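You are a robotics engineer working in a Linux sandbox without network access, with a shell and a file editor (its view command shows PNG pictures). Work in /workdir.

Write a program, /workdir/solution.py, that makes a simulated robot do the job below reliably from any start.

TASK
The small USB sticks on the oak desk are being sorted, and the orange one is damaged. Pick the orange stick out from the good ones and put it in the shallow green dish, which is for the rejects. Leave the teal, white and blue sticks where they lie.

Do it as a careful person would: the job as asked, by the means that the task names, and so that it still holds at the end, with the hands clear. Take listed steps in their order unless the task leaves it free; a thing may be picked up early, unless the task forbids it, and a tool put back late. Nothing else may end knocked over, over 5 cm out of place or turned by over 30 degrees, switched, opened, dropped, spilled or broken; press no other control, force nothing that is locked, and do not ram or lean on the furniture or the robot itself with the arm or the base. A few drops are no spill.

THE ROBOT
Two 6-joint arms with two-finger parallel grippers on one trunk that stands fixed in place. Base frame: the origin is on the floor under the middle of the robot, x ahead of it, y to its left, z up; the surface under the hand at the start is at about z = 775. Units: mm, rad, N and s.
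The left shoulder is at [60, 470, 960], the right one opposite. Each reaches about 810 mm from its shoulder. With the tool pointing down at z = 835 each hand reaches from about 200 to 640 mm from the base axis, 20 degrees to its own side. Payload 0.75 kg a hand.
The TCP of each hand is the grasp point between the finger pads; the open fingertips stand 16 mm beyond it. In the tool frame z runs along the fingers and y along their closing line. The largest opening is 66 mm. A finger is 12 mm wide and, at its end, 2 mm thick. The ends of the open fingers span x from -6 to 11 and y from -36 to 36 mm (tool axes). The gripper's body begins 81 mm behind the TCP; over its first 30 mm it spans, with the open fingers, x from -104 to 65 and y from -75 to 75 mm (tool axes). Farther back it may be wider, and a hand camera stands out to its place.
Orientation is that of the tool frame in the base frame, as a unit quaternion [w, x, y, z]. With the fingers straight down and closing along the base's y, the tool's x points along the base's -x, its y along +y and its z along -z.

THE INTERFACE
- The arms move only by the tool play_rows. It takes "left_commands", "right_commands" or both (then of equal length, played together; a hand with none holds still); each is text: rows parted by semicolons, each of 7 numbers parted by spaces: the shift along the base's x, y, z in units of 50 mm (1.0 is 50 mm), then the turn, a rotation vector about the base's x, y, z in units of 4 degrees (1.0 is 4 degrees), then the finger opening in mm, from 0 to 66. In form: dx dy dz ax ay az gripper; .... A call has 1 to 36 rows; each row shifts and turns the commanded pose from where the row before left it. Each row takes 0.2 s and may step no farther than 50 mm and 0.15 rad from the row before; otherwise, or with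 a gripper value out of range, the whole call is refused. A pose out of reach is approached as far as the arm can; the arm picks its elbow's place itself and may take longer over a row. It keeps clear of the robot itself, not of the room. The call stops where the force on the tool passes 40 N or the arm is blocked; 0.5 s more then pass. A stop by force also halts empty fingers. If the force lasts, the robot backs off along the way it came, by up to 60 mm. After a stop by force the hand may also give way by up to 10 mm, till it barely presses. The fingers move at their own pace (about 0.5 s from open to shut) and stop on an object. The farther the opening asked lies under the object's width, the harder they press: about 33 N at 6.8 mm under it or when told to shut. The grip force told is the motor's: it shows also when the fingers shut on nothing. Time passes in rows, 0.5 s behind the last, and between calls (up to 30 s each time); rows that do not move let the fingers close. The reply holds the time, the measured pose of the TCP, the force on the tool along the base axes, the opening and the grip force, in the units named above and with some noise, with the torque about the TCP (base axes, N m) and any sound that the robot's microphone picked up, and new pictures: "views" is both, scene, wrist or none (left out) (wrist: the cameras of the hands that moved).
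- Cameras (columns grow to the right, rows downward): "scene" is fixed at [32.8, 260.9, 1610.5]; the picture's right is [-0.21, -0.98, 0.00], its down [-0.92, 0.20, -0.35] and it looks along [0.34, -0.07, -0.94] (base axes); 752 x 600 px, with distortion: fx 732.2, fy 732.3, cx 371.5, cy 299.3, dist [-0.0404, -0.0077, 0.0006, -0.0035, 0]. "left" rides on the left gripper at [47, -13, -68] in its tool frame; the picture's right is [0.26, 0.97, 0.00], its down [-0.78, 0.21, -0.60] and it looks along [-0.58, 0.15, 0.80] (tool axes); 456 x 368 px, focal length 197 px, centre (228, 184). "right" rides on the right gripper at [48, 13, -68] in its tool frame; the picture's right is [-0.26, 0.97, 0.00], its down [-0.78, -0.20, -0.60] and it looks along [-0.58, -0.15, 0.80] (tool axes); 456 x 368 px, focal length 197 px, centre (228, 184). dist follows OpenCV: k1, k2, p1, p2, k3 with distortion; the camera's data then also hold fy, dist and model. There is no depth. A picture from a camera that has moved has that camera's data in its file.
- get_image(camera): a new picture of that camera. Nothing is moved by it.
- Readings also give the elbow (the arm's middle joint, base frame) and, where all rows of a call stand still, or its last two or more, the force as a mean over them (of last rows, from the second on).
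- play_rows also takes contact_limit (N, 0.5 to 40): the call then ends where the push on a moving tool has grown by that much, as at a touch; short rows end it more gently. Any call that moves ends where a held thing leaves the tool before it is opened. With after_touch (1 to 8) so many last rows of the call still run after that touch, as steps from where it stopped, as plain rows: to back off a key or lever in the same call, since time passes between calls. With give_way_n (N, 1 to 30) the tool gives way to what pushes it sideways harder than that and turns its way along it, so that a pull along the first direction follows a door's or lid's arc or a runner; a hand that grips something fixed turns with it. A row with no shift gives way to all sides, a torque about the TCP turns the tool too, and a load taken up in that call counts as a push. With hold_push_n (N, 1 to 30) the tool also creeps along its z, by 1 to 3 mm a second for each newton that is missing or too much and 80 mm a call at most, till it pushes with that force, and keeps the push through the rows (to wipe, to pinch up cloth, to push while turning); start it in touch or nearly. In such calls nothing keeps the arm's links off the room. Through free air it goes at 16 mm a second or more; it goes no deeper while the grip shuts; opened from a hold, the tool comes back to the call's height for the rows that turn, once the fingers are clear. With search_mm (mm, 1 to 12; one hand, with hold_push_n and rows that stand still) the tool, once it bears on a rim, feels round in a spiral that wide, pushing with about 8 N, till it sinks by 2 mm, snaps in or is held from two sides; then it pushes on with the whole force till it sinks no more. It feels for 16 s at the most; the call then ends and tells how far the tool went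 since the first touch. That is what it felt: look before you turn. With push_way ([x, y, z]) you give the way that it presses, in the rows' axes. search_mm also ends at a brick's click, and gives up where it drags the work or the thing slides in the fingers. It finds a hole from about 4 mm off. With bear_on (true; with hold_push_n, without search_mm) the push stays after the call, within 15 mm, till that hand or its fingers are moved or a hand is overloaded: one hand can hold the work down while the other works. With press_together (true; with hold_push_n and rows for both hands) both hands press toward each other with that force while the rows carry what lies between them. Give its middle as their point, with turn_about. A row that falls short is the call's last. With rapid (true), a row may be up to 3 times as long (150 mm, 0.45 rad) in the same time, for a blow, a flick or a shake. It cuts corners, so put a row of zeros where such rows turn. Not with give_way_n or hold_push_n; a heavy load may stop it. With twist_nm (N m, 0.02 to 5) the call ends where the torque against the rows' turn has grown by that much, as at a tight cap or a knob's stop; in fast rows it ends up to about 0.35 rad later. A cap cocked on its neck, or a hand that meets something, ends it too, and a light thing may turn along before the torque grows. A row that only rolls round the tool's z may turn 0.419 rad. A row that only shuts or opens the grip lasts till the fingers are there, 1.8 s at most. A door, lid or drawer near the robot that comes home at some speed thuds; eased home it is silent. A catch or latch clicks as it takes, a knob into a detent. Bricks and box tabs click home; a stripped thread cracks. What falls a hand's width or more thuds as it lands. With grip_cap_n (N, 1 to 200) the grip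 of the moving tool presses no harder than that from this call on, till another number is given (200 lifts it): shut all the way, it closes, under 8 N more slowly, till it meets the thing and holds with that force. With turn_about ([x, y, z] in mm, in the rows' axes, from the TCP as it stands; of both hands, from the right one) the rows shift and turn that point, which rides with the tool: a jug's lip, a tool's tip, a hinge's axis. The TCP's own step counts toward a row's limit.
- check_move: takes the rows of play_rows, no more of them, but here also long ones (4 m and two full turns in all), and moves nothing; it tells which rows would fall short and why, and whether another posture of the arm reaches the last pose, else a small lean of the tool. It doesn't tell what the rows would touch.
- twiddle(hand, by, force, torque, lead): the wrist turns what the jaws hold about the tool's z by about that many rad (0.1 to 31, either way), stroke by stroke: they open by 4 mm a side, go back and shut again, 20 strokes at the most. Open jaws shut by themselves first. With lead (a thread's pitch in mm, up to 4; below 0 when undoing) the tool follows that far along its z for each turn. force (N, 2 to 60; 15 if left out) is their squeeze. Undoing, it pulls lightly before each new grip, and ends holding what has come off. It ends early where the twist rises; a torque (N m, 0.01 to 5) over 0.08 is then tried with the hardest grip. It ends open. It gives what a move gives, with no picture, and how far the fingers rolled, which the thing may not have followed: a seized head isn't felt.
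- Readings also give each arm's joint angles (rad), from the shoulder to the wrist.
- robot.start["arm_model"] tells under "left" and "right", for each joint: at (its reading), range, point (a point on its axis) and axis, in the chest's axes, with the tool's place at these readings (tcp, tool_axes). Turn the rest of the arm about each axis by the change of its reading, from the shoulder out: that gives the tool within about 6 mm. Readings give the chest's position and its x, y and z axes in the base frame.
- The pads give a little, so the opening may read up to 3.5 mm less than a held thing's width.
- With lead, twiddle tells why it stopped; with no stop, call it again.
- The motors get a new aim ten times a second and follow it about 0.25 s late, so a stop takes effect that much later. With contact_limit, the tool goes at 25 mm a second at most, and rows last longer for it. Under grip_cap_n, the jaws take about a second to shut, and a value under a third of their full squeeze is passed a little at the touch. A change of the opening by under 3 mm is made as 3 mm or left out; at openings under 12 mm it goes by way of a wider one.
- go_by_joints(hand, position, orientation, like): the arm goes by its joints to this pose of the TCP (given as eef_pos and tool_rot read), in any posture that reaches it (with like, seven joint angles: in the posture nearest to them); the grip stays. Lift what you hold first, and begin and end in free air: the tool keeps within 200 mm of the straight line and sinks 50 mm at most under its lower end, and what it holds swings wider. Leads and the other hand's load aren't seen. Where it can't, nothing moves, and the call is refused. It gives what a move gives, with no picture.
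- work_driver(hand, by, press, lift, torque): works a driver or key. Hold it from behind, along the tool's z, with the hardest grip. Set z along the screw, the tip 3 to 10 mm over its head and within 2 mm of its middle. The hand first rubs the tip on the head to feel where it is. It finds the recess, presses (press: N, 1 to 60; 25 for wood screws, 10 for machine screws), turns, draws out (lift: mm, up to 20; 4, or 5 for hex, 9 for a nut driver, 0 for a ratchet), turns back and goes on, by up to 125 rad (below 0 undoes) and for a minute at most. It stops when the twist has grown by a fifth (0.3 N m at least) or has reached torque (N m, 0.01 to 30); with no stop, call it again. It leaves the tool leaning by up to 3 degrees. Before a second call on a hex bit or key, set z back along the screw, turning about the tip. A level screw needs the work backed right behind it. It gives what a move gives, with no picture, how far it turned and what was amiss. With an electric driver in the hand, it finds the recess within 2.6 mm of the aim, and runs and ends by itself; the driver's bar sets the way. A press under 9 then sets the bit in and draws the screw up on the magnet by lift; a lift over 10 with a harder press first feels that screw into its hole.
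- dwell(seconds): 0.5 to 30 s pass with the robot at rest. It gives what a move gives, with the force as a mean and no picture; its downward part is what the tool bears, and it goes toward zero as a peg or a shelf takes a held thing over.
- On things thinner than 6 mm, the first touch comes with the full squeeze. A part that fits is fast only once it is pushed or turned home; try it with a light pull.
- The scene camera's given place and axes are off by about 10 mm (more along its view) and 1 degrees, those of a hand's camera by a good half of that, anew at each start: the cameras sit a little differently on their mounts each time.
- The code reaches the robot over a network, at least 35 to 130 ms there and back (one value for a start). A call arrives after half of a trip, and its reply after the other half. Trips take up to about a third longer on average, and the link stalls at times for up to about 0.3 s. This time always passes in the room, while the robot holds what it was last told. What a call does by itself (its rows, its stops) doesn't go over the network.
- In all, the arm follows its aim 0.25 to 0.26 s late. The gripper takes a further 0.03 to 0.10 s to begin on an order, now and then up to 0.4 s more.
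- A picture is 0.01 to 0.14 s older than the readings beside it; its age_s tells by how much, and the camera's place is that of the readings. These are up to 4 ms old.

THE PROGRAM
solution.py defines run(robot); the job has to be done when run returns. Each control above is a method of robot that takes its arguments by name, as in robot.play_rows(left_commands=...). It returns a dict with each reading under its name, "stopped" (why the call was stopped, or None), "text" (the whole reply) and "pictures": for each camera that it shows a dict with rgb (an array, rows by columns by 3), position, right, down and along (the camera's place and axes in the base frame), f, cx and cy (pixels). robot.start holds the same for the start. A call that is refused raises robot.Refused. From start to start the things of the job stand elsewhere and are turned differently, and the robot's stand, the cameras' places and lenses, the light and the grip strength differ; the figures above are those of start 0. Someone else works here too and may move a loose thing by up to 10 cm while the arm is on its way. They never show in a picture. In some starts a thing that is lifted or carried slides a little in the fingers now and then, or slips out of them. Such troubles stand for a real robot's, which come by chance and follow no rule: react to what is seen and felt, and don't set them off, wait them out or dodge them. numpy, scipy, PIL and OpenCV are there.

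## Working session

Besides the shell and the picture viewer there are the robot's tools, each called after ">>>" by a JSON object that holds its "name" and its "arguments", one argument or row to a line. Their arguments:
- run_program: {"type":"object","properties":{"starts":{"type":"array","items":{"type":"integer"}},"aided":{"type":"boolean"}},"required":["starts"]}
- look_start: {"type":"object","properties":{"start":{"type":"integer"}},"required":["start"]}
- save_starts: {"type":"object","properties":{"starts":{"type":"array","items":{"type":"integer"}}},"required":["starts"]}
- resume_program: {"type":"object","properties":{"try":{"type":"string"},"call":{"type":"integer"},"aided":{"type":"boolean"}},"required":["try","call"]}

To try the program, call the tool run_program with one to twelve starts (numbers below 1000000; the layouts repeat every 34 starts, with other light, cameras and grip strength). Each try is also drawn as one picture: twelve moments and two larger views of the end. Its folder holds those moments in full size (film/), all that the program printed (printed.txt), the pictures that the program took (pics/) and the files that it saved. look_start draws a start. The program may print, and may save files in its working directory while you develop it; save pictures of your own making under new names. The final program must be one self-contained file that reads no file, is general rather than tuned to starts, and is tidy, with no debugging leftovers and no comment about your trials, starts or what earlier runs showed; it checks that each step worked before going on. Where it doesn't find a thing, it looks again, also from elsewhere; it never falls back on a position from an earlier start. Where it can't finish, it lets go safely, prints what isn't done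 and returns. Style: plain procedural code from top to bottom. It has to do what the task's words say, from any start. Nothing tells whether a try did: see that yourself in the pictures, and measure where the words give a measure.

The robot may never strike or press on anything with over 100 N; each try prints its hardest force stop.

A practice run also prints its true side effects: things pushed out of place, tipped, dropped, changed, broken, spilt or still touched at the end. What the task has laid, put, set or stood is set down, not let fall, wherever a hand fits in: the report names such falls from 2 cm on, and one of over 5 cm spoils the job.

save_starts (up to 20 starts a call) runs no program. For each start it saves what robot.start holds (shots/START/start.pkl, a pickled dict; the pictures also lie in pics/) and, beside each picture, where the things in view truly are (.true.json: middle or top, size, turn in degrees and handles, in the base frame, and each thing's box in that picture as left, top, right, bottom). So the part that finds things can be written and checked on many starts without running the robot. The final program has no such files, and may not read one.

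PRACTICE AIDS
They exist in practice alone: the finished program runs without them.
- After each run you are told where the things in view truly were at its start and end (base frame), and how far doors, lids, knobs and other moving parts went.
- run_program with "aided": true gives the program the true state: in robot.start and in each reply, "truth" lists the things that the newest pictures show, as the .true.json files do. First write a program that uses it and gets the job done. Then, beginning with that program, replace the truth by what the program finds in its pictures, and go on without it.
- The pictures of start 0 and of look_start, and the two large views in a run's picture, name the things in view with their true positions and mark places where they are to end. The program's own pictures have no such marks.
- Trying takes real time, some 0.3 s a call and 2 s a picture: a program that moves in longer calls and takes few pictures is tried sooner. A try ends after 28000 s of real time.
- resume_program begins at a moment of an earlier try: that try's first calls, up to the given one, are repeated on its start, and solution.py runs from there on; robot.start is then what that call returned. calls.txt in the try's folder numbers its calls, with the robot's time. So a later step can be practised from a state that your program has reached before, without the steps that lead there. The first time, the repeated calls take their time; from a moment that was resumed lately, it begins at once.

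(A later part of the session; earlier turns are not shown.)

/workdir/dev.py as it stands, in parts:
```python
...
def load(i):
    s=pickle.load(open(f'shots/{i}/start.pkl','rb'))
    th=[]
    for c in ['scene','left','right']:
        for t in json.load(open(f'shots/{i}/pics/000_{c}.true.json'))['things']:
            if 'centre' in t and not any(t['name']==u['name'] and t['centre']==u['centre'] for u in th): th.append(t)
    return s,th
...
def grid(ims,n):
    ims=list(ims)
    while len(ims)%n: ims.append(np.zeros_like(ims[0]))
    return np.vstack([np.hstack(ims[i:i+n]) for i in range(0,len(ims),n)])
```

>>> {"name": "run_program", "arguments": {
  "starts": [13,26,8,4],
  "aided": true
}}

```text
start 13: the program ran to its end; ended at 43 s after 31 calls; force stops 0; side effects: none; picture: runs/004_start13/film.png
truly, at the start (base frame, mm): USB stick middle [279.0, 136.0, 779.0], turned -31.0 degrees; coin dish top [359.0, -130.0, 778.0], turned 148.0 degrees; USB stick middle [403.0, 179.0, 779.0], turned 73.0 degrees; USB stick middle [391.0, 281.0, 779.0], turned 3.0 degrees; coin dish middle [359.0, -130.0, 781.0], turned 148.0 degrees; USB stick middle [287.0, 289.0, 779.0], turned 123.0 degrees; laptop lid middle [635.0, 285.0, 793.0], turned to -0.0 degrees (shut 0.0, open 100.0); laptop middle [636.0, 285.0, 782.0], turned -91.0 degrees; label printer print key middle [640.0, -151.0, 877.0], slid to -0.0 (shut 0.0, open 3.0); computer mouse middle [212.0, 265.0, 685.0], turned -72.0 degrees; mouse pad middle [218.0, 240.0, 666.0], turned -87.0 degrees; label printer middle [696.0, -97.0, 825.0], turned -87.0 degrees; label printer lid middle [740.0, -95.0, 893.0], turned to -0.0 degrees (shut 0.0, open 80.0); keyboard pad3 key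 middle [198.0, 441.0, 682.0], slid to -0.0 (shut 0.0, open 3.0)
truly, at the end (base frame, mm): USB stick middle [338.0, 105.0, 779.0], turned -33.0 degrees; coin dish top [359.0, -130.0, 778.0], turned 148.0 degrees; USB stick middle [287.0, 289.0, 779.0], turned 123.0 degrees; USB stick middle [391.0, 281.0, 779.0], turned 3.0 degrees; keyboard pad1 key middle [195.0, 489.0, 682.0], slid to -0.0 (shut 0.0, open 3.0); keyboard pad2 key middle [197.0, 465.0, 682.0], slid to -0.0 (shut 0.0, open 3.0); keyboard pad3 key middle [198.0, 441.0, 682.0], slid to -0.0 (shut 0.0, open 3.0); keyboard tray middle [280.0, 552.0, 655.0], slid to 170.0 (shut 0.0, open 200.0); keyboard middle [190.0, 624.0, 672.0], turned -87.0 degrees; computer middle [633.0, 670.0, 1000.0], turned -87.0 degrees; USB stick middle [403.0, 179.0, 779.0], turned 73.0 degrees; computer mouse middle [212.0, 265.0, 685.0], turned -72.0 degrees; coin dish middle [359.0, -130.0, 781.0], turned 148.0 degrees; mouse pad middle [218.0, 240.0, 666.0], turned -87.0 degrees; laptop lid middle [635.0, 285.0, 793.0], turned to -0.0 degrees (shut 0.0, open 100.0)
truly, parts that move: laptop lid turns from 0 (shut) to 100 (open) degrees: -0 at the start, -0 to -0 on the way, -0 at the end; label printer print key slides from 0 (shut) to 3 (open) mm: -0 at the start, -0 to -0 on the way, -0 at the end; label printer lid turns from 0 (shut) to 80 (open) degrees: -0 at the start, -0 to -0 on the way, -0 at the end; keyboard pad3 key slides from 0 (shut) to 3 (open) mm: -0 at the start, -0 to -0 on the way, -0 at the end; keyboard pad1 key slides from 0 (shut) to 3 (open) mm: -0 at the start, -0 to -0 on the way, -0 at the end; keyboard pad2 key slides from 0 (shut) to 3 (open) mm: -0 at the start, -0 to -0 on the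 way, -0 at the end; keyboard tray slides from 0 (shut) to 200 (open) mm: 170 at the start, 170 to 170 on the way, 170 at the end; keyboard pad0 key slides from 0 (shut) to 3 (open) mm: -0 at the start, -0 to -0 on the way, -0 at the end
0.  0. -3.] got [ 0.2  0.3 -0.5] at [277.2 131.8 791.4] F [-0.2, -1.3, 7.4] gap 43.8 0.1 None
step t 13.0 asked [ 0.  0. -3.] got [ 0.1  0.5 -0.1] at [277.3 132.3 791.3] F [1.7, 5.9, 13.1] gap 43.8 0.1 None
step t 13.9 asked [ 0.  0. -3.] got [-0.1  0.1 -0.1] at [277.2 132.4 791.2] F [0.2, -0.5, 13.0] gap 43.8 0.1 None
step t 14.7 asked [ 0.  0. -3.] got [ 0.1  0.4 -0.1] at [277.3 132.8 791.1] F [-5.6, -18.5, 14.2] gap 43.8 0.0 None
step t 15.6 asked [ 0.  0. -3.] got [ 0.4  1.4 -0.2] at [277.7 134.2 790.9] F [0.5, 2.8, 13.8] gap 43.8 0.0 None
pressed t 16.4 asked [0. 0. 0.] got [0.1 0.4 0. ] at [277.8 134.6 790.9] F [1.5, 1.1, 14.7] gap 43.8 0.0 None
back t 17.3 asked [0. 0. 4.] got [0. 0. 0.] at [277.8 134.6 790.9] F [-5.1, -17.3, 12.2] gap 43.8 0.0 None
back t 18.1 asked [0. 0. 4.] got [-0.1 -0.1  0. ] at [277.7 134.5 790.9] F [-4.3, -16.8, 10.3] gap 43.8 0.0 None
back t 19.0 asked [0. 0. 4.] got [ 0.  -0.2  0. ] at [277.7 134.3 790.9] F [-4.3, -12.6, 5.4] gap 43.8 0.0 None
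back t 19.9 asked [0. 0. 4.] got [-0.1 -0.4  0.1] at [277.6 133.9 791. ] F [-1.2, -6.0, 3.8] gap 44.1 0.1 None
up t 20.7 asked [-1.3 -2.3 24.1] got [-3.5 -9.1  0.1] at [274.1 124.8 791.1] F [8.4, 25.4, -6.5] gap 44.1 0.2 None
up t 21.6 asked [ 2.2  6.8 19. ] got [ 0.6  2.6 10.7] at [274.7 127.4 801.8] F [1.9, 5.7, -6.6] gap 44.1 0.0 None
push t 24.8 asked [0. 0. 0.] got [ 2.2  7.4 -3.8] at [276.9 134.8 798. ] F [2.5, 6.6, 2.9] gap 44.1 0.0 None
after t 26.1 asked [0. 0. 0.] got [0. 0. 0.] at [276.9 134.8 798. ] F [2.0, 5.8, 3.5] gap 44.1 0.0 None
close t 27.5 asked [0. 0. 0.] got [0. 0. 0.] at [276.9 134.8 798. ] F [-5.3, -16.6, 1.4] gap 8.1 0.1 None
lift t 29.2 asked [ 0.  0. 45.] got [-2.4 -5.6 14.1] at [274.5 129.2 812.1] F [-0.2, 0.4, -9.3] gap 8.1 0.1 None
carry t 32.6 asked [  81.1 -263.1   13. ] got [  80.8 -256.2   35.8] at [ 355.3 -127.   847.9] F [10.2, 11.5, -4.5] gap 8.1 0.1 None
lower t 34.1 asked [  0.3  -6.9 -37.8] got [  2.4  -4.2 -21. ] at [ 357.7 -131.2  826.9] F [1.6, 2.1, 5.7] gap 8.1 0.1 None
push t 37.4 asked [0. 0. 0.] got [  0.   -1.  -18.8] at [ 357.7 -132.2  808.1] F [-0.5, 0.6, 5.5] gap 8.1 0.1 None
open t 38.8 asked [0. 0. 0.] got [-0.1  0.  -0.3] at [ 357.6 -132.2  807.8] F [-2.4, -0.9, 5.1] gap 33.9 0.1 None
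up t 40.1 asked [-2.  -1.7 62.3] got [-4.9 -7.3 42.8] at [ 352.7 -139.5  850.6] F [0.7, -0.8, -10.1] gap 33.9 0.0 None
park t 42.6 asked [ -62.7 -344.6  149.4] got [ -59.1 -335.8  160.5] at [ 293.6 -475.3 1011.1] F [0.8, 1.0, -7.9] gap 66.0 0.1 None

start 26: the program ran to its end; ended at 40 s after 31 calls; force stops 0; side effects: none; picture: runs/004_start26/film.png
truly, at the start (base frame, mm): USB stick middle [503.0, 41.0, 779.0], turned 127.0 degrees; coin dish top [424.0, -101.0, 778.0], turned 37.0 degrees; coin dish middle [424.0, -101.0, 781.0], turned 37.0 degrees; USB stick middle [386.0, 205.0, 779.0], turned 125.0 degrees; USB stick middle [490.0, 200.0, 779.0], turned 5.0 degrees; USB stick middle [505.0, 98.0, 779.0], turned 75.0 degrees; label printer print key middle [740.0, -103.0, 877.0], slid to -0.0 (shut 0.0, open 3.0); computer mouse middle [301.0, 301.0, 685.0], turned -70.0 degrees; mouse pad middle [308.0, 276.0, 666.0], turned -85.0 degrees
truly, at the end (base frame, mm): USB stick middle [424.0, -107.0, 783.0], turned 130.0 degrees; coin dish top [424.0, -101.0, 778.0], turned 37.0 degrees; keyboard pad3 key middle [283.0, 477.0, 682.0], slid to -0.0 (shut 0.0, open 3.0); keyboard pad2 key middle [281.0, 501.0, 682.0], slid to -0.0 (shut 0.0, open 3.0); keyboard pad1 key middle [279.0, 525.0, 682.0], slid to -0.0 (shut 0.0, open 3.0); keyboard pad0 key middle [255.0, 523.0, 682.0], slid to -0.0 (shut 0.0, open 3.0); keyboard tray middle [362.0, 590.0, 655.0], slid to 170.0 (shut 0.0, open 200.0); USB stick middle [386.0, 205.0, 779.0], turned 125.0 degrees; computer mouse middle [301.0, 301.0, 685.0], turned -70.0 degrees; keyboard middle [270.0, 660.0, 672.0], turned -85.0 degrees; mouse pad middle [308.0, 276.0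, 666.0], turned -85.0 degrees; USB stick middle [490.0, 200.0, 779.0], turned 5.0 degrees
truly, parts that move: label printer print key slides from 0 (shut) to 3 (open) mm: -0 at the start, -0 to -0 on the way, -0 at the end; keyboard pad3 key slides from 0 (shut) to 3 (open) mm: -0 at the start, -0 to -0 on the way, -0 at the end; keyboard pad2 key slides from 0 (shut) to 3 (open) mm: -0 at the start, -0 to -0 on the way, -0 at the end; keyboard pad1 key slides from 0 (shut) to 3 (open) mm: -0 at the start, -0 to -0 on the way, -0 at the end; keyboard pad0 key slides from 0 (shut) to 3 (open) mm: -0 at the start, -0 to -0 on the way, -0 at the end; keyboard tray slides from 0 (shut) to 200 (open) mm: 170 at the start, 170 to 170 on the way, 170 at the end; label printer lid turns from 0 (shut) to 80 (open) degrees: -0 at the start, -0 to -0 on the way, -0 at the end; laptop lid turns from 0 (shut) to 100 (open) degrees: -0 at the start, -0 to -0 on the way, -0 at the end
. -3.] got [0.2 0.1 0. ] at [496.6  35.8 793. ] F [-2.9, -2.5, 8.2] gap 44.1 0.5 None
step t 12.0 asked [ 0.  0. -3.] got [ 0.5  0.7 -0.4] at [497.1  36.5 792.6] F [8.9, 12.1, 13.0] gap 44.1 0.1 None
step t 12.8 asked [ 0.  0. -3.] got [0.2 0.1 0.1] at [497.3  36.6 792.7] F [0.1, 2.1, 15.0] gap 44.1 0.7 None
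step t 13.6 asked [ 0.  0. -3.] got [0.3 0.4 0. ] at [497.6  37.  792.7] F [-8.8, -8.3, 16.1] gap 44.1 0.0 None
step t 14.5 asked [ 0.  0. -3.] got [0.7 0.8 0. ] at [498.3  37.8 792.7] F [-3.1, -2.7, 16.5] gap 44.1 0.5 None
pressed t 15.3 asked [0. 0. 0.] got [0. 0. 0.] at [498.3  37.8 792.7] F [-6.3, -6.4, 17.2] gap 44.1 0.0 None
back t 16.1 asked [0. 0. 4.] got [0. 0. 0.] at [498.3  37.8 792.7] F [-11.4, -12.6, 13.8] gap 44.1 0.4 None
back t 16.9 asked [0. 0. 4.] got [-0.1  0.  -0.1] at [498.2  37.8 792.6] F [4.3, 7.4, 10.9] gap 44.1 0.2 None
back t 17.6 asked [0. 0. 4.] got [-0.1 -0.1  0.1] at [498.1  37.7 792.7] F [13.4, 17.8, 6.2] gap 43.9 0.0 None
back t 18.4 asked [0. 0. 4.] got [-0.1 -0.2  0. ] at [498.   37.5 792.7] F [15.9, 22.4, 2.9] gap 43.7 0.0 None
up t 19.2 asked [-1.2 -1.1 21.3] got [-5.8 -9.4  0. ] at [492.2  28.1 792.7] F [-11.1, -13.6, -3.2] gap 44.1 0.1 None
up t 20.1 asked [ 4.6  8.3 16.3] got [ 5.6  7.  12.4] at [497.8  35.1 805.1] F [-0.6, 0.1, -3.1] gap 44.1 0.1 None
push t 23.2 asked [0. 0. 0.] got [  4.6   6.  -12.2] at [502.4  41.1 792.9] F [6.2, 6.5, 5.7] gap 44.1 0.1 None
after t 24.4 asked [0. 0. 0.] got [0. 0. 0.] at [502.4  41.1 792.9] F [6.6, 8.4, 5.1] gap 44.1 0.0 None
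close t 25.8 asked [0. 0. 0.] got [ 1.3 -1.5 -0.1] at [503.7  39.6 792.8] F [-1.5, -3.9, 6.6] gap 16.8 29.4 None
lift t 27.4 asked [ 0.  0. 45.] got [-6.1 -4.4  6.7] at [497.6  35.2 799.5] F [-3.0, -3.0, -7.2] gap 16.8 29.1 None
carry t 29.8 asked [ -79.  -141.7   24.5] got [ -76.7 -133.4   45.9] at [420.9 -98.2 845.4] F [12.5, 12.8, -4.2] gap 16.8 29.7 None
lower t 31.3 asked [ -2.3  -8.3 -36.4] got [ -0.2  -7.7 -17.7] at [ 420.7 -105.9  827.7] F [3.3, 3.3, 5.7] gap 16.8 29.5 None
push t 34.5 asked [0. 0. 0.] got [  0.   -0.4 -22.6] at [ 420.7 -106.3  805.1] F [3.4, 4.9, 4.7] gap 16.8 29.3 None
open t 36.3 asked [0. 0. 0.] got [ 0.3 -0.3 -0.1] at [ 421.  -106.6  805. ] F [0.8, -0.3, -0.1] gap 33.8 0.0 None
up t 37.5 asked [-2.4  0.1 64. ] got [-9.  -6.8 41.9] at [ 412.  -113.4  846.9] F [-2.1, -3.2, -8.8] gap 33.8 0.0 None
park t 40.1 asked [-122.  -370.7  153.1] got [-118.6 -364.1  168. ] at [ 293.4 -477.5 1014.9] F [-0.2, 0.6, -9.4] gap 65.9 0.1 None

start 8: the program ran to its end; ended at 41 s after 31 calls; force stops 0; side effects: none; picture: runs/004_start8/film.png
truly, at the start (base frame, mm): USB stick middle [421.0, 226.0, 779.0], turned -128.0 degrees; coin dish top [352.0, 64.0, 778.0], turned 29.0 degrees; coin dish middle [352.0, 64.0, 781.0], turned 29.0 degrees; USB stick middle [441.0, 383.0, 779.0], turned -4.0 degrees; USB stick middle [339.0, 405.0, 779.0], turned 116.0 degrees; USB stick middle [440.0, 281.0, 779.0], turned 66.0 degrees; computer middle [723.0, 619.0, 1000.0], turned -94.0 degrees; computer power key middle [648.0, 549.0, 795.0], slid to -0.0 (shut 0.0, open 3.0); keyboard pad6 key middle [286.0, 445.0, 682.0], slid to -0.0 (shut 0.0, open 3.0); keyboard pad5 key middle [288.0, 469.0, 682.0], slid to -0.0 (shut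 0.0, open 3.0); mouse pad middle [256.0, 245.0, 666.0], turned -94.0 degrees; keyboard pad4 key middle [289.0, 493.0, 682.0], slid to -0.0 (shut 0.0, open 3.0); computer mouse middle [253.0, 270.0, 685.0], turned -79.0 degrees; keyboard pad3 key middle [262.0, 447.0, 682.0], slid to -0.0 (shut 0.0, open 3.0); keyboard pad2 key middle [264.0, 471.0, 682.0], slid to -0.0 (shut 0.0, open 3.0); laptop lid middle [676.0, 236.0, 793.0], turned to -0.0 degrees (shut 0.0, open 100.0)
truly, at the end (base frame, mm): USB stick middle [421.0, 226.0, 779.0], turned -128.0 degrees; coin dish top [346.0, 60.0, 778.0], turned 29.0 degrees; USB stick middle [339.0, 405.0, 779.0], turned 116.0 degrees; USB stick middle [441.0, 383.0, 779.0], turned -4.0 degrees; keyboard pad5 key middle [288.0, 469.0, 682.0], slid to -0.0 (shut 0.0, open 3.0); keyboard pad4 key middle [289.0, 493.0, 682.0], slid to -0.0 (shut 0.0, open 3.0); keyboard pad2 key middle [264.0, 471.0, 682.0], slid to -0.0 (shut 0.0, open 3.0); keyboard pad1 key middle [265.0, 495.0, 682.0], slid to -0.0 (shut 0.0, open 3.0); keyboard pad6 key middle [286.0, 445.0, 682.0], slid to -0.0 (shut 0.0, open 3.0); keyboard pad3 key middle [262.0, 447.0, 682.0], slid to -0.0 (shut 0.0, open 3.0); keyboard pad0 key middle [241.0, 496.0, 682.0], slid to -0.0 (shut 0.0, open 3.0); keyboard enter key middle [277.0, 565.0, 682.0], slid to -0.0 (shut 0.0, open 3.0); USB stick middle [440.0, 281.0, 779.0], turned 66.0 degrees; keyboard l key middle [280.0, 609.0, 682.0], slid to -0.0 (shut 0.0, open 3.0); keyboard k key middle [282.0, 631.0, 682.0], slid to -0.0 (shut 0.0, open 3.0); keyboard tray middle [358.0, 546.0, 655.0], slid to 170.0 (shut 0.0, open 200.0)
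truly, parts that move: computer power key slides from 0 (shut) to 3 (open) mm: -0 at the start, -0 to -0 on the way, -0 at the end; keyboard pad6 key slides from 0 (shut) to 3 (open) mm: -0 at the start, -0 to -0 on the way, -0 at the end; keyboard pad5 key slides from 0 (shut) to 3 (open) mm: -0 at the start, -0 to -0 on the way, -0 at the end; keyboard pad4 key slides from 0 (shut) to 3 (open) mm: -0 at the start, -0 to -0 on the way, -0 at the end; keyboard pad3 key slides from 0 (shut) to 3 (open) mm: -0 at the start, -0 to -0 on the way, -0 at the end; keyboard pad2 key slides from 0 (shut) to 3 (open) mm: -0 at the start, -0 to -0 on the way, -0 at the end; laptop lid turns from 0 (shut) to 100 (open) degrees: -0 at the start, -0 to -0 on the way, -0 at the end; keyboard pad1 key slides from 0 (shut) to 3 (open) mm: -0 at the start, -0 to -0 on the way, -0 at the end
4.0 0.1 None
step t 12.0 asked [ 0.  0. -3.] got [ 0.   0.2 -0.8] at [420.3 225.5 791.2] F [1.7, -2.8, 11.0] gap 44.0 0.1 None
step t 12.8 asked [ 0.  0. -3.] got [0.1 0.  0. ] at [420.4 225.5 791.2] F [-1.9, 1.2, 14.7] gap 44.0 0.0 None
step t 13.5 asked [ 0.  0. -3.] got [ 0.2  0.  -0.1] at [420.6 225.5 791.1] F [0.7, 0.5, 24.8] gap 43.7 0.0 None
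step t 14.3 asked [ 0.  0. -3.] got [ 0.2  0.  -0.1] at [420.8 225.5 791. ] F [-1.8, 1.1, 27.2] gap 44.0 0.1 None
step t 15.0 asked [ 0.  0. -3.] got [ 0.4 -0.1 -0.1] at [421.2 225.4 790.9] F [-5.1, 3.2, 31.8] gap 44.0 0.3 None
pressed t 15.8 asked [0. 0. 0.] got [0. 0. 0.] at [421.2 225.4 790.9] F [-4.9, 3.9, 31.8] gap 44.0 0.5 None
back t 16.6 asked [0. 0. 4.] got [0.  0.  0.1] at [421.2 225.4 791. ] F [-0.7, 0.0, 27.3] gap 44.0 0.4 None
back t 17.3 asked [0. 0. 4.] got [-0.1  0.   0. ] at [421.1 225.4 791. ] F [-8.3, 5.7, 20.7] gap 44.0 0.6 None
back t 18.1 asked [0. 0. 4.] got [-0.1  0.   0.1] at [421.  225.4 791.1] F [-5.4, 4.7, 14.6] gap 44.0 0.6 None
back t 18.9 asked [0. 0. 4.] got [-0.2  0.1  0.1] at [420.8 225.5 791.2] F [-0.5, 0.8, 7.0] gap 44.0 0.1 None
up t 19.7 asked [ 0.2  0.5 24.8] got [-7.3  5.8  5.1] at [413.5 231.3 796.3] F [1.2, 0.4, -9.4] gap 44.0 0.1 None
up t 20.5 asked [ 7.5 -5.3 14.7] got [ 7.5 -5.4 14.1] at [421.  225.9 810.4] F [0.2, 0.0, -8.1] gap 44.0 0.1 None
push t 23.6 asked [0. 0. 0.] got [ 6.9 -4.5  0.7] at [427.9 221.4 811.1] F [5.5, -5.4, 2.8] gap 44.0 0.0 None
after t 24.8 asked [0. 0. 0.] got [0. 0. 0.] at [427.9 221.4 811.1] F [5.9, -5.3, 2.8] gap 44.0 0.0 None
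close t 26.2 asked [0. 0. 0.] got [0. 0. 0.] at [427.9 221.4 811.1] F [1.3, -1.6, 2.0] gap 8.1 0.0 None
lift t 27.8 asked [ 0.  0. 45.] got [-4.9  3.  26.4] at [423.  224.4 837.5] F [-2.2, 0.9, -9.9] gap 8.1 0.0 None
carry t 30.1 asked [ -71.  -160.4  -11.5] got [ -68.2 -159.5    6.3] at [354.8  64.9 843.8] F [-11.7, 16.1, 0.6] gap 8.1 0.1 None
lower t 31.6 asked [ -2.8  -0.9 -32.8] got [ -1.6   0.6 -33. ] at [353.2  65.5 810.8] F [-10.7, 15.5, 4.0] gap 8.1 0.0 None
push t 34.8 asked [0. 0. 0.] got [  2.6  -3.5 -16.6] at [355.8  62.  794.2] F [0.1, 1.1, 5.2] gap 8.1 0.2 None
open t 36.8 asked [0. 0. 0.] got [0.5 0.2 0.1] at [356.3  62.2 794.3] F [4.1, -3.3, 2.2] gap 33.7 0.0 None
up t 38.0 asked [-4.3  1.8 76.7] got [-8.4  5.2 52. ] at [347.9  67.4 846.3] F [-0.9, 1.8, -8.6] gap 34.0 0.1 None
park t 40.5 asked [-57.9 416.7 153.7] got [-58.2 410.9 171.2] at [ 289.7  478.3 1017.5] F [2.1, -0.3, -8.3] gap 65.9 0.0 None

start 4: the program ran to its end; ended at 42 s after 31 calls; force stops 1, the hardest at 43 N; side effects: none; picture: runs/004_start4/film.png
truly, at the start (base frame, mm): USB stick middle [396.0, 438.0, 779.0], turned 109.0 degrees; coin dish top [502.0, 239.0, 778.0], turned -83.0 degrees; USB stick middle [443.0, 494.0, 779.0], turned 125.0 degrees; USB stick middle [547.0, 488.0, 779.0], turned 5.0 degrees; USB stick middle [562.0, 387.0, 779.0], turned 75.0 degrees; keyboard pad3 key middle [361.0, 524.0, 682.0], slid to -0.0 (shut 0.0, open 3.0); keyboard pad6 key middle [385.0, 526.0, 682.0], slid to -0.0 (shut 0.0, open 3.0); coin dish middle [502.0, 239.0, 781.0], turned -83.0 degrees; computer mouse middle [378.0, 348.0, 685.0], turned -70.0 degrees; keyboard pad2 key middle [359.0, 548.0, 682.0], slid to -0.0 (shut 0.0, open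 3.0); keyboard pad5 key middle [383.0, 550.0, 682.0], slid to -0.0 (shut 0.0, open 3.0); keyboard pad1 key middle [357.0, 572.0, 682.0], slid to -0.0 (shut 0.0, open 3.0); keyboard pad4 key middle [381.0, 574.0, 682.0], slid to -0.0 (shut 0.0, open 3.0); keyboard pad0 key middle [333.0, 570.0, 682.0], slid to -0.0 (shut 0.0, open 3.0); mouse pad middle [385.0, 323.0, 666.0], turned -85.0 degrees; keyboard enter key middle [358.0, 643.0, 682.0], slid to -0.0 (shut 0.0, open 3.0)
truly, at the end (base frame, mm): USB stick middle [396.0, 438.0, 779.0], turned 109.0 degrees; coin dish top [507.0, 248.0, 778.0], turned -83.0 degrees; USB stick middle [443.0, 494.0, 779.0], turned 125.0 degrees; USB stick middle [547.0, 488.0, 779.0], turned 5.0 degrees; keyboard pad3 key middle [361.0, 524.0, 682.0], slid to -0.0 (shut 0.0, open 3.0); keyboard pad2 key middle [359.0, 548.0, 682.0], slid to -0.0 (shut 0.0, open 3.0); keyboard pad0 key middle [333.0, 570.0, 682.0], slid to -0.0 (shut 0.0, open 3.0); keyboard pad6 key middle [385.0, 526.0, 682.0], slid to -0.0 (shut 0.0, open 3.0); keyboard pad1 key middle [357.0, 572.0, 682.0], slid to -0.0 (shut 0.0, open 3.0); keyboard pad5 key middle [383.0, 550.0, 682.0], slid to -0.0 (shut 0.0, open 3.0); keyboard pad4 key middle [381.0, 574.0, 682.0], slid to -0.0 (shut 0.0, open 3.0); USB stick middle [562.0, 387.0, 779.0], turned 75.0 degrees; computer mouse middle [378.0, 348.0, 685.0], turned -70.0 degrees; keyboard enter key middle [358.0, 643.0, 682.0], slid to -0.0 (shut 0.0, open 3.0); coin dish middle [507.0, 248.0, 781.0], turned -83.0 degrees; mouse pad middle [385.0, 323.0, 666.0], turned -85.0 degrees
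truly, parts that move: keyboard pad3 key slides from 0 (shut) to 3 (open) mm: -0 at the start, -0 to -0 on the way, -0 at the end; keyboard pad6 key slides from 0 (shut) to 3 (open) mm: -0 at the start, -0 to -0 on the way, -0 at the end; keyboard pad2 key slides from 0 (shut) to 3 (open) mm: -0 at the start, -0 to -0 on the way, -0 at the end; keyboard pad5 key slides from 0 (shut) to 3 (open) mm: -0 at the start, -0 to -0 on the way, -0 at the end; keyboard pad1 key slides from 0 (shut) to 3 (open) mm: -0 at the start, -0 to -0 on the way, -0 at the end; keyboard pad4 key slides from 0 (shut) to 3 (open) mm: -0 at the start, -0 to -0 on the way, -0 at the end; keyboard pad0 key slides from 0 (shut) to 3 (open) mm: -0 at the start, -0 to -0 on the way, -0 at the end; keyboard enter key slides from 0 (shut) to 3 (open) mm: -0 at the start, -0 to -0 on the way, -0 at the end
0.2] at [396.7 437.9 791.1] F [2.0, 0.6, 22.0] gap 44.4 0.7 None
step t 13.3 asked [ 0.  0. -3.] got [ 0.2  0.  -0.1] at [396.9 437.9 791. ] F [-2.8, 1.2, 32.6] gap 44.4 1.9 None
step t 14.5 asked [ 0.  0. -3.] got [-0.2  0.   0.1] at [396.7 437.9 791.1] F [0.5, -0.7, 5.9] gap 44.4 0.8 stopped in row 1 (left hand): the force on the tool passed its limit at 43 N (the readings are from after the stop); the commanded pose is now the measured one
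step t 15.3 asked [ 0.  0. -3.] got [0.  0.  0.1] at [396.7 437.9 791.2] F [0.7, -0.3, 11.6] gap 44.2 0.9 None
pressed t 16.1 asked [0. 0. 0.] got [0. 0. 0.] at [396.7 437.9 791.2] F [2.3, 0.1, 11.1] gap 44.2 0.8 None
back t 16.9 asked [0. 0. 4.] got [ 0.   0.  -0.1] at [396.7 437.9 791.1] F [1.7, -1.5, 3.6] gap 44.2 0.1 None
back t 17.7 asked [0. 0. 4.] got [-0.9  0.1  0.3] at [395.8 438.  791.4] F [3.9, 0.1, -6.2] gap 43.9 0.0 None
back t 18.6 asked [0. 0. 4.] got [-2.4  0.3  0.3] at [393.4 438.3 791.7] F [5.0, -0.4, -10.1] gap 43.9 0.0 None
back t 19.4 asked [0. 0. 4.] got [-0.4  0.1  3.8] at [393.  438.4 795.5] F [4.0, -0.2, -10.3] gap 43.9 0.0 None
up t 20.4 asked [ 3.  -0.4 20.5] got [ 1.5 -0.9 19. ] at [394.5 437.5 814.5] F [-1.2, -0.7, -10.6] gap 43.9 0.1 None
up t 21.2 asked [ 1.5  0.5 -3.5] got [1.6 0.2 0.6] at [396.1 437.7 815.1] F [-2.3, -1.9, -4.6] gap 43.9 0.0 None
push t 24.4 asked [0. 0. 0.] got [8.3 0.1 0.2] at [404.4 437.8 815.3] F [1.7, 0.0, 5.5] gap 43.9 0.1 None
after t 25.6 asked [0. 0. 0.] got [-0.1  0.  -0.1] at [404.3 437.8 815.2] F [0.5, -2.3, 6.7] gap 43.9 0.0 None
close t 27.0 asked [0. 0. 0.] got [ 0.3  0.4 -0.2] at [404.6 438.2 815. ] F [1.6, -0.5, 6.3] gap 8.1 0.1 None
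lift t 28.7 asked [ 0.  0. 45.] got [-7.2 -0.3 30.1] at [397.4 437.9 845.1] F [0.0, -1.1, -11.6] gap 8.1 0.1 None
carry t 31.7 asked [ 104.6 -198.9  -19.1] got [ 109.2 -195.3   -9.4] at [506.6 242.6 835.7] F [-17.0, 8.4, 0.4] gap 8.1 0.0 None
lower t 32.9 asked [ -4.6  -3.6 -24.7] got [ -4.3  -4.9 -22. ] at [502.3 237.7 813.7] F [-3.1, 3.2, 4.4] gap 8.1 0.1 None
push t 36.2 asked [0. 0. 0.] got [  0.3  -0.9 -18.6] at [502.6 236.8 795.1] F [-6.7, 3.8, 7.2] gap 8.1 0.1 None
open t 38.4 asked [0. 0. 0.] got [-0.5 -0.8  0. ] at [502.1 236.  795.1] F [-4.2, 1.1, 2.9] gap 33.8 0.1 None
up t 39.7 asked [-0.1  3.  75.9] got [-5.2  4.8 48.9] at [496.9 240.8 844. ] F [0.0, -0.2, -9.1] gap 34.0 0.1 None
park t 41.9 asked [-206.9  243.3  156. ] got [-196.9  237.8  178.2] at [ 300.   478.6 1022.2] F [12.3, -0.3, 3.3] gap 66.0 0.0 None
```

>>> {"name": "save_starts", "arguments": {
  "starts": [40,41,42,43,44,45,46,47,48,49,50,51,52,53,54,55,56,57,58,59]
}}

```text
shots/40: start.pkl, pics/000_scene.true.json, pics/000_right.true.json, pics/000_left.true.json
shots/41: start.pkl, pics/000_scene.true.json, pics/000_right.true.json, pics/000_left.true.json
shots/42: start.pkl, pics/000_scene.true.json, pics/000_right.true.json, pics/000_left.true.json
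shots/43: start.pkl, pics/000_scene.true.json, pics/000_right.true.json, pics/000_left.true.json
shots/44: start.pkl, pics/000_scene.true.json, pics/000_right.true.json, pics/000_left.true.json
shots/45: start.pkl, pics/000_scene.true.json, pics/000_right.true.json, pics/000_left.true.json
shots/46: start.pkl, pics/000_scene.true.json, pics/000_right.true.json, pics/000_left.true.json
shots/47: start.pkl, pics/000_scene.true.json, pics/000_right.true.json, pics/000_left.true.json
shots/48: start.pkl, pics/000_scene.true.json, pics/000_right.true.json, pics/000_left.true.json
shots/49: start.pkl, pics/000_scene.true.json, pics/000_right.true.json, pics/000_left.true.json
shots/50: start.pkl, pics/000_scene.true.json, pics/000_right.true.json, pics/000_left.true.json
shots/51: start.pkl, pics/000_scene.true.json, pics/000_right.true.json, pics/000_left.true.json
shots/52: start.pkl, pics/000_scene.true.json, pics/000_right.true.json, pics/000_left.true.json
shots/53: start.pkl, pics/000_scene.true.json, pics/000_right.true.json, pics/000_left.true.json
shots/54: start.pkl, pics/000_scene.true.json, pics/000_right.true.json, pics/000_left.true.json
shots/55: start.pkl, pics/000_scene.true.json, pics/000_right.true.json, pics/000_left.true.json
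shots/56: start.pkl, pics/000_scene.true.json, pics/000_right.true.json, pics/000_left.true.json
shots/57: start.pkl, pics/000_scene.true.json, pics/000_right.true.json, pics/000_left.true.json
shots/58: start.pkl, pics/000_scene.true.json, pics/000_right.true.json, pics/000_left.true.json
shots/59: start.pkl, pics/000_scene.true.json, pics/000_right.true.json, pics/000_left.true.json
```

>>> {"name": "save_starts", "arguments": {
  "starts": [60,61,62,63,64,65,66,67,68,69,70,71,72,73,74,75,76,77,78,79]
}}

```text
shots/60: start.pkl, pics/000_scene.true.json, pics/000_right.true.json, pics/000_left.true.json
shots/61: start.pkl, pics/000_scene.true.json, pics/000_right.true.json, pics/000_left.true.json
shots/62: start.pkl, pics/000_scene.true.json, pics/000_right.true.json, pics/000_left.true.json
shots/63: start.pkl, pics/000_scene.true.json, pics/000_right.true.json, pics/000_left.true.json
shots/64: start.pkl, pics/000_scene.true.json, pics/000_right.true.json, pics/000_left.true.json
shots/65: start.pkl, pics/000_scene.true.json, pics/000_right.true.json, pics/000_left.true.json
shots/66: start.pkl, pics/000_scene.true.json, pics/000_right.true.json, pics/000_left.true.json
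shots/67: start.pkl, pics/000_scene.true.json, pics/000_right.true.json, pics/000_left.true.json
shots/68: start.pkl, pics/000_scene.true.json, pics/000_right.true.json, pics/000_left.true.json
shots/69: start.pkl, pics/000_scene.true.json, pics/000_right.true.json, pics/000_left.true.json
shots/70: start.pkl, pics/000_scene.true.json, pics/000_right.true.json, pics/000_left.true.json
shots/71: start.pkl, pics/000_scene.true.json, pics/000_right.true.json, pics/000_left.true.json
shots/72: start.pkl, pics/000_scene.true.json, pics/000_right.true.json, pics/000_left.true.json
shots/73: start.pkl, pics/000_scene.true.json, pics/000_right.true.json, pics/000_left.true.json
shots/74: start.pkl, pics/000_scene.true.json, pics/000_right.true.json, pics/000_left.true.json
shots/75: start.pkl, pics/000_scene.true.json, pics/000_right.true.json, pics/000_left.true.json
shots/76: start.pkl, pics/000_scene.true.json, pics/000_right.true.json, pics/000_left.true.json
shots/77: start.pkl, pics/000_scene.true.json, pics/000_right.true.json, pics/000_left.true.json
shots/78: start.pkl, pics/000_scene.true.json, pics/000_right.true.json, pics/000_left.true.json
shots/79: start.pkl, pics/000_scene.true.json, pics/000_right.true.json, pics/000_left.true.json
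```

>>> {"name": "save_starts", "arguments": {
  "starts": [80,81,82,83,84,85,86,87,88,89,90,91,92,93,94,95,96,97,98,99]
}}

```text
shots/80: start.pkl, pics/000_scene.true.json, pics/000_right.true.json, pics/000_left.true.json
shots/81: start.pkl, pics/000_scene.true.json, pics/000_right.true.json, pics/000_left.true.json
shots/82: start.pkl, pics/000_scene.true.json, pics/000_right.true.json, pics/000_left.true.json
shots/83: start.pkl, pics/000_scene.true.json, pics/000_right.true.json, pics/000_left.true.json
shots/84: start.pkl, pics/000_scene.true.json, pics/000_right.true.json, pics/000_left.true.json
shots/85: start.pkl, pics/000_scene.true.json, pics/000_right.true.json, pics/000_left.true.json
shots/86: start.pkl, pics/000_scene.true.json, pics/000_right.true.json, pics/000_left.true.json
shots/87: start.pkl, pics/000_scene.true.json, pics/000_right.true.json, pics/000_left.true.json
shots/88: start.pkl, pics/000_scene.true.json, pics/000_right.true.json, pics/000_left.true.json
shots/89: start.pkl, pics/000_scene.true.json, pics/000_right.true.json, pics/000_left.true.json
shots/90: start.pkl, pics/000_scene.true.json, pics/000_right.true.json, pics/000_left.true.json
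shots/91: start.pkl, pics/000_scene.true.json, pics/000_right.true.json, pics/000_left.true.json
shots/92: start.pkl, pics/000_scene.true.json, pics/000_right.true.json, pics/000_left.true.json
shots/93: start.pkl, pics/000_scene.true.json, pics/000_right.true.json, pics/000_left.true.json
shots/94: start.pkl, pics/000_scene.true.json, pics/000_right.true.json, pics/000_left.true.json
shots/95: start.pkl, pics/000_scene.true.json, pics/000_right.true.json, pics/000_left.true.json
shots/96: start.pkl, pics/000_scene.true.json, pics/000_right.true.json, pics/000_left.true.json
shots/97: start.pkl, pics/000_scene.true.json, pics/000_right.true.json, pics/000_left.true.json
shots/98: start.pkl, pics/000_scene.true.json, pics/000_right.true.json, pics/000_left.true.json
shots/99: start.pkl, pics/000_scene.true.json, pics/000_right.true.json, pics/000_left.true.json
```

```bash
cd /workdir; for s in 13 26 8 4; do echo == $s; head -13 runs/004_start$s/printed.txt | cut -c1-135; done; python3 -c "
import pickle
for s in (13,8,4):
    L=pickle.load(open(f'runs/004_start{s}/log.pkl','rb'));prev=None
    for tag,r in L:
        T=[(t['name'][:3],t['centre']) for t in r['truth'] if t['name'] in('USB stick','coin dish') and 'centre' in t]
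        d=[t for t in T if t[0]=='coi'][:1]+T[:1]
        if d!=prev: print(s,tag,r['t'],d)
        prev=d
"
```

```text
== 13
right tilt 18.771156582212093 yaw 58.99999999999999 r 644.3578198485683
park t 2.2 asked [-93.2 315.9  29.2] got [-89.6 313.1  32. ] at [ 293.6  481.3 1002.8] F [12.2, 0.7, 2.3] gap 66.0 0.1 None
hi t 4.9 asked [ -55.   257.  -112.8] got [ -53.9  251.6 -114.4] at [277.4 126.2 898.5] F [-9.2, -27.2, -2.5] gap 66.0 0.1 None
mid t 5.9 asked [ -1.1   5.4 -48.4] got [ -1.    8.8 -42.8] at [276.4 135.  855.7] F [2.4, 3.4, 5.6] gap 44.1 0.1 None
low t 7.0 asked [ -0.1  -3.4 -37.6] got [ -0.9  -4.  -38.6] at [275.5 131.  817.1] F [1.6, 4.1, 4.8] gap 44.1 0.1 None
low2 t 7.9 asked [  0.8   0.6 -13. ] got [  0.8  -1.8 -16.3] at [276.3 129.2 800.8] F [-4.2, -13.6, 4.7] gap 44.1 0.1 None
step t 8.7 asked [ 0.  0. -3.] got [ 0.   0.5 -2.4] at [276.3 129.7 798.4] F [-4.7, -13.1, 4.6] gap 44.1 0.1 None
step t 9.6 asked [ 0.  0. -3.] got [ 0.3  0.4 -2.5] at [276.6 130.1 795.9] F [-2.4, -9.1, 4.5] gap 44.1 0.0 None
step t 10.4 asked [ 0.  0. -3.] got [ 0.4  0.9 -1.6] at [277.  131.  794.3] F [1.4, 0.8, 5.1] gap 44.1 0.1 None
step t 11.3 asked [ 0.  0. -3.] got [ 0.   0.5 -2.4] at [277.  131.5 791.9] F [1.5, 4.7, 4.7] gap 44.1 0.2 None
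step t 12.2 asked [ 0.  0. -3.] got [ 0.2  0.3 -0.5] at [277.2 131.8 791.4] F [-0.2, -1.3, 7.4] gap 43.8 0.1 None
step t 13.0 asked [ 0.  0. -3.] got [ 0.1  0.5 -0.1] at [277.3 132.3 791.3] F [1.7, 5.9, 13.1] gap 43.8 0.1 None
step t 13.9 asked [ 0.  0. -3.] got [-0.1  0.1 -0.1] at [277.2 132.4 791.2] F [0.2, -0.5, 13.0] gap 43.8 0.1 None
== 26
right tilt 28.78059034046016 yaw 36.999999999999986 r 676.2913573305517
park t 2.2 asked [-35.5 343.1 -26.8] got [-32.7 341.8 -25. ] at [ 292.8  482.8 1001.8] F [11.6, 0.9, 4.7] gap 65.9 0.1 None
hi t 4.3 asked [108.9 190.3 -69.8] got [105.5 184.6 -70. ] at [493.4  30.7 898.8] F [-19.1, -24.4, -2.0] gap 65.9 0.1 None
mid t 5.3 asked [  3.4   5.7 -49.8] got [  6.2  11.2 -44.7] at [499.6  41.9 854.1] F [6.6, 6.9, 6.4] gap 44.1 0.0 None
low t 6.3 asked [ -2.8  -5.5 -37.1] got [ -3.1  -3.6 -38. ] at [496.5  38.3 816.1] F [4.5, 6.8, 5.7] gap 44.1 0.1 None
low2 t 7.3 asked [  0.3  -1.9 -13.1] got [ -0.1  -2.5 -13.2] at [496.4  35.8 802.9] F [1.1, 2.5, 5.1] gap 44.1 0.2 None
step t 8.1 asked [ 0.  0. -3.] got [-0.6 -1.2 -6. ] at [495.8  34.6 796.9] F [-7.8, -8.0, 4.8] gap 44.1 0.1 None
step t 8.9 asked [ 0.  0. -3.] got [-0.2 -0.2 -3.3] at [495.6  34.4 793.6] F [-9.3, -11.2, 4.1] gap 44.1 0.0 None
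step t 9.7 asked [ 0.  0. -3.] got [ 0.6  0.9 -0.1] at [496.2  35.3 793.5] F [6.9, 7.9, 3.9] gap 44.1 0.0 None
step t 10.4 asked [ 0.  0. -3.] got [ 0.2  0.4 -0.5] at [496.4  35.7 793. ] F [2.5, 3.9, 6.5] gap 44.1 0.2 None
step t 11.2 asked [ 0.  0. -3.] got [0.2 0.1 0. ] at [496.6  35.8 793. ] F [-2.9, -2.5, 8.2] gap 44.1 0.5 None
step t 12.0 asked [ 0.  0. -3.] got [ 0.5  0.7 -0.4] at [497.1  36.5 792.6] F [8.9, 12.1, 13.0] gap 44.1 0.1 None
step t 12.8 asked [ 0.  0. -3.] got [0.2 0.1 0.1] at [497.3  36.6 792.7] F [0.1, 2.1, 15.0] gap 44.1 0.7 None
== 8
left tilt 0.0 yaw -38.0 r 500.0999900019995
park t 3.0 asked [   0.7 -499.9    5.3] got [   2.  -498.5   11. ] at [ 291.3 -482.7 1005.7] F [11.5, 0.3, 0.5] gap 65.9 0.0 None
hi t 5.3 asked [  -2.9 -201.4 -158.4] got [  -6.9 -196.6 -154.9] at [417.  230.8 904.5] F [-13.4, 9.0, -0.1] gap 65.9 0.1 None
mid t 6.4 asked [  4.   -4.8 -53.5] got [  8.2  -8.5 -50.6] at [425.2 222.3 853.9] F [1.2, 0.2, 4.6] gap 44.0 0.1 None
low t 7.4 asked [ -4.2   3.7 -34.9] got [ -4.5   2.5 -34.7] at [420.7 224.8 819.2] F [3.6, -1.2, 5.3] gap 44.0 0.0 None
low2 t 8.2 asked [  0.3   1.2 -14.2] got [ -0.9   0.7 -14.7] at [419.8 225.5 804.5] F [3.0, -1.5, 5.2] gap 44.0 0.2 None
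step t 8.9 asked [ 0.  0. -3.] got [ 0.2 -0.2 -3.2] at [420.  225.3 801.3] F [2.4, -2.6, 5.3] gap 44.0 0.1 None
step t 9.7 asked [ 0.  0. -3.] got [-0.1  0.3 -3. ] at [419.9 225.6 798.3] F [2.8, -1.5, 5.9] gap 44.0 0.0 None
step t 10.4 asked [ 0.  0. -3.] got [ 0.4 -0.3 -3.1] at [420.3 225.3 795.2] F [3.1, -3.0, 6.0] gap 44.0 0.1 None
step t 11.2 asked [ 0.  0. -3.] got [ 0.   0.  -3.2] at [420.3 225.3 792. ] F [2.6, -2.5, 5.3] gap 44.0 0.1 None
step t 12.0 asked [ 0.  0. -3.] got [ 0.   0.2 -0.8] at [420.3 225.5 791.2] F [1.7, -2.8, 11.0] gap 44.0 0.1 None
step t 12.8 asked [ 0.  0. -3.] got [0.1 0.  0. ] at [420.4 225.5 791.2] F [-1.9, 1.2, 14.7] gap 44.0 0.0 None
step t 13.5 asked [ 0.  0. -3.] got [ 0.2  0.  -0.1] at [420.6 225.5 791.1] F [0.7, 0.5, 24.8] gap 43.7 0.0 None
== 4
left tilt 0.0 yaw 19.000000000000014 r 498.7233702163956
park t 3.3 asked [ -62.9 -500.2   38.7] got [ -59.4 -497.3   48.7] at [ 293.5 -481.2 1010. ] F [12.5, -0.5, 3.1] gap 66.0 0.0 None
hi t 4.7 asked [ 26.4  -6.7 -90.6] got [ 27.6  -5.8 -84.8] at [397.2 438.9 906.8] F [0.3, 0.8, 7.3] gap 66.0 0.0 None
mid t 5.7 asked [ -1.2  -0.9 -55.8] got [ -1.3  -0.4 -55.9] at [395.9 438.5 850.9] F [0.8, 1.1, 6.2] gap 43.9 0.1 None
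low t 6.7 asked [  0.1  -0.5 -31.9] got [  0.2  -1.4 -32. ] at [396.1 437.1 818.9] F [2.0, -0.5, 6.7] gap 43.9 0.1 None
low2 t 7.6 asked [ -0.1   0.9 -13.9] got [ -0.4   1.4 -14.7] at [395.7 438.5 804.2] F [2.8, 0.2, 7.5] gap 43.9 0.1 None
step t 8.4 asked [ 0.  0. -3.] got [ 0.2 -0.2 -3.4] at [395.9 438.3 800.8] F [2.9, 0.9, 6.8] gap 43.9 0.0 None
step t 9.2 asked [ 0.  0. -3.] got [-0.1  0.  -2.9] at [395.8 438.3 797.9] F [2.6, 0.3, 6.8] gap 43.9 0.0 None
step t 10.0 asked [ 0.  0. -3.] got [ 0.3 -0.1 -2.8] at [396.1 438.2 795.1] F [2.4, 0.5, 7.4] gap 43.9 0.2 None
step t 10.8 asked [ 0.  0. -3.] got [ 0.3 -0.1 -2.9] at [396.4 438.1 792.2] F [2.5, 1.7, 6.7] gap 43.9 0.2 None
step t 11.7 asked [ 0.  0. -3.] got [ 0.2 -0.2 -0.9] at [396.6 437.9 791.3] F [1.6, 0.6, 13.8] gap 44.2 0.5 None
step t 12.5 asked [ 0.  0. -3.] got [ 0.1  0.  -0.2] at [396.7 437.9 791.1] F [2.0, 0.6, 22.0] gap 44.4 0.7 None
step t 13.3 asked [ 0.  0. -3.] got [ 0.2  0.  -0.1] at [396.9 437.9 791. ] F [-2.8, 1.2, 32.6] gap 44.4 1.9 None
13 start 0.0 [('coi', [359.0, -130.0, 781.0]), ('USB', [279.0, 136.0, 779.0])]
13 low 7.0 [('coi', [359.0, -130.0, 781.0]), ('USB', [306.0, 122.0, 779.0])]
13 low2 7.9 [('coi', [359.0, -130.0, 781.0]), ('USB', [338.0, 105.0, 779.0])]
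8 start 0.0 [('coi', [352.0, 64.0, 781.0]), ('USB', [421.0, 226.0, 779.0])]
8 park 3.0 [('USB', [421.0, 226.0, 779.0])]
8 hi 5.3 [('coi', [352.0, 64.0, 781.0]), ('USB', [421.0, 226.0, 779.0])]
8 open 36.8 [('coi', [346.0, 59.0, 781.0]), ('USB', [421.0, 226.0, 779.0])]
8 up 38.0 [('coi', [346.0, 60.0, 781.0]), ('USB', [421.0, 226.0, 779.0])]
8 park 40.5 [('USB', [421.0, 226.0, 779.0])]
4 start 0.0 [('coi', [502.0, 239.0, 781.0]), ('USB', [396.0, 438.0, 779.0])]
4 open 38.4 [('coi', [507.0, 248.0, 781.0]), ('USB', [396.0, 438.0, 779.0])]
```

```bash
cd /workdir; python3 -c "
from dev import *
ims=[]
for s in (13,26,8,4):
    L=pickle.load(open(f'runs/004_start{s}/log.pkl','rb'))
    k=0
    for tag,r in L[1:]:
        for c,p in r['pictures'].items():
            if c!='scene' and tag in('hi','low','pressed','lift','carry','open'):
                im=cv2.resize(p['rgb'][:,:,::-1],None,fx=.7,fy=.7,interpolation=cv2.INTER_AREA);cv2.putText(im,f'{s} {tag} {c}',(5,20),0,.6,(0,255,255),2);ims.append(im)
cv2.imwrite('pics/w.png',grid(ims,6))
"
```

```text
(no output)
```

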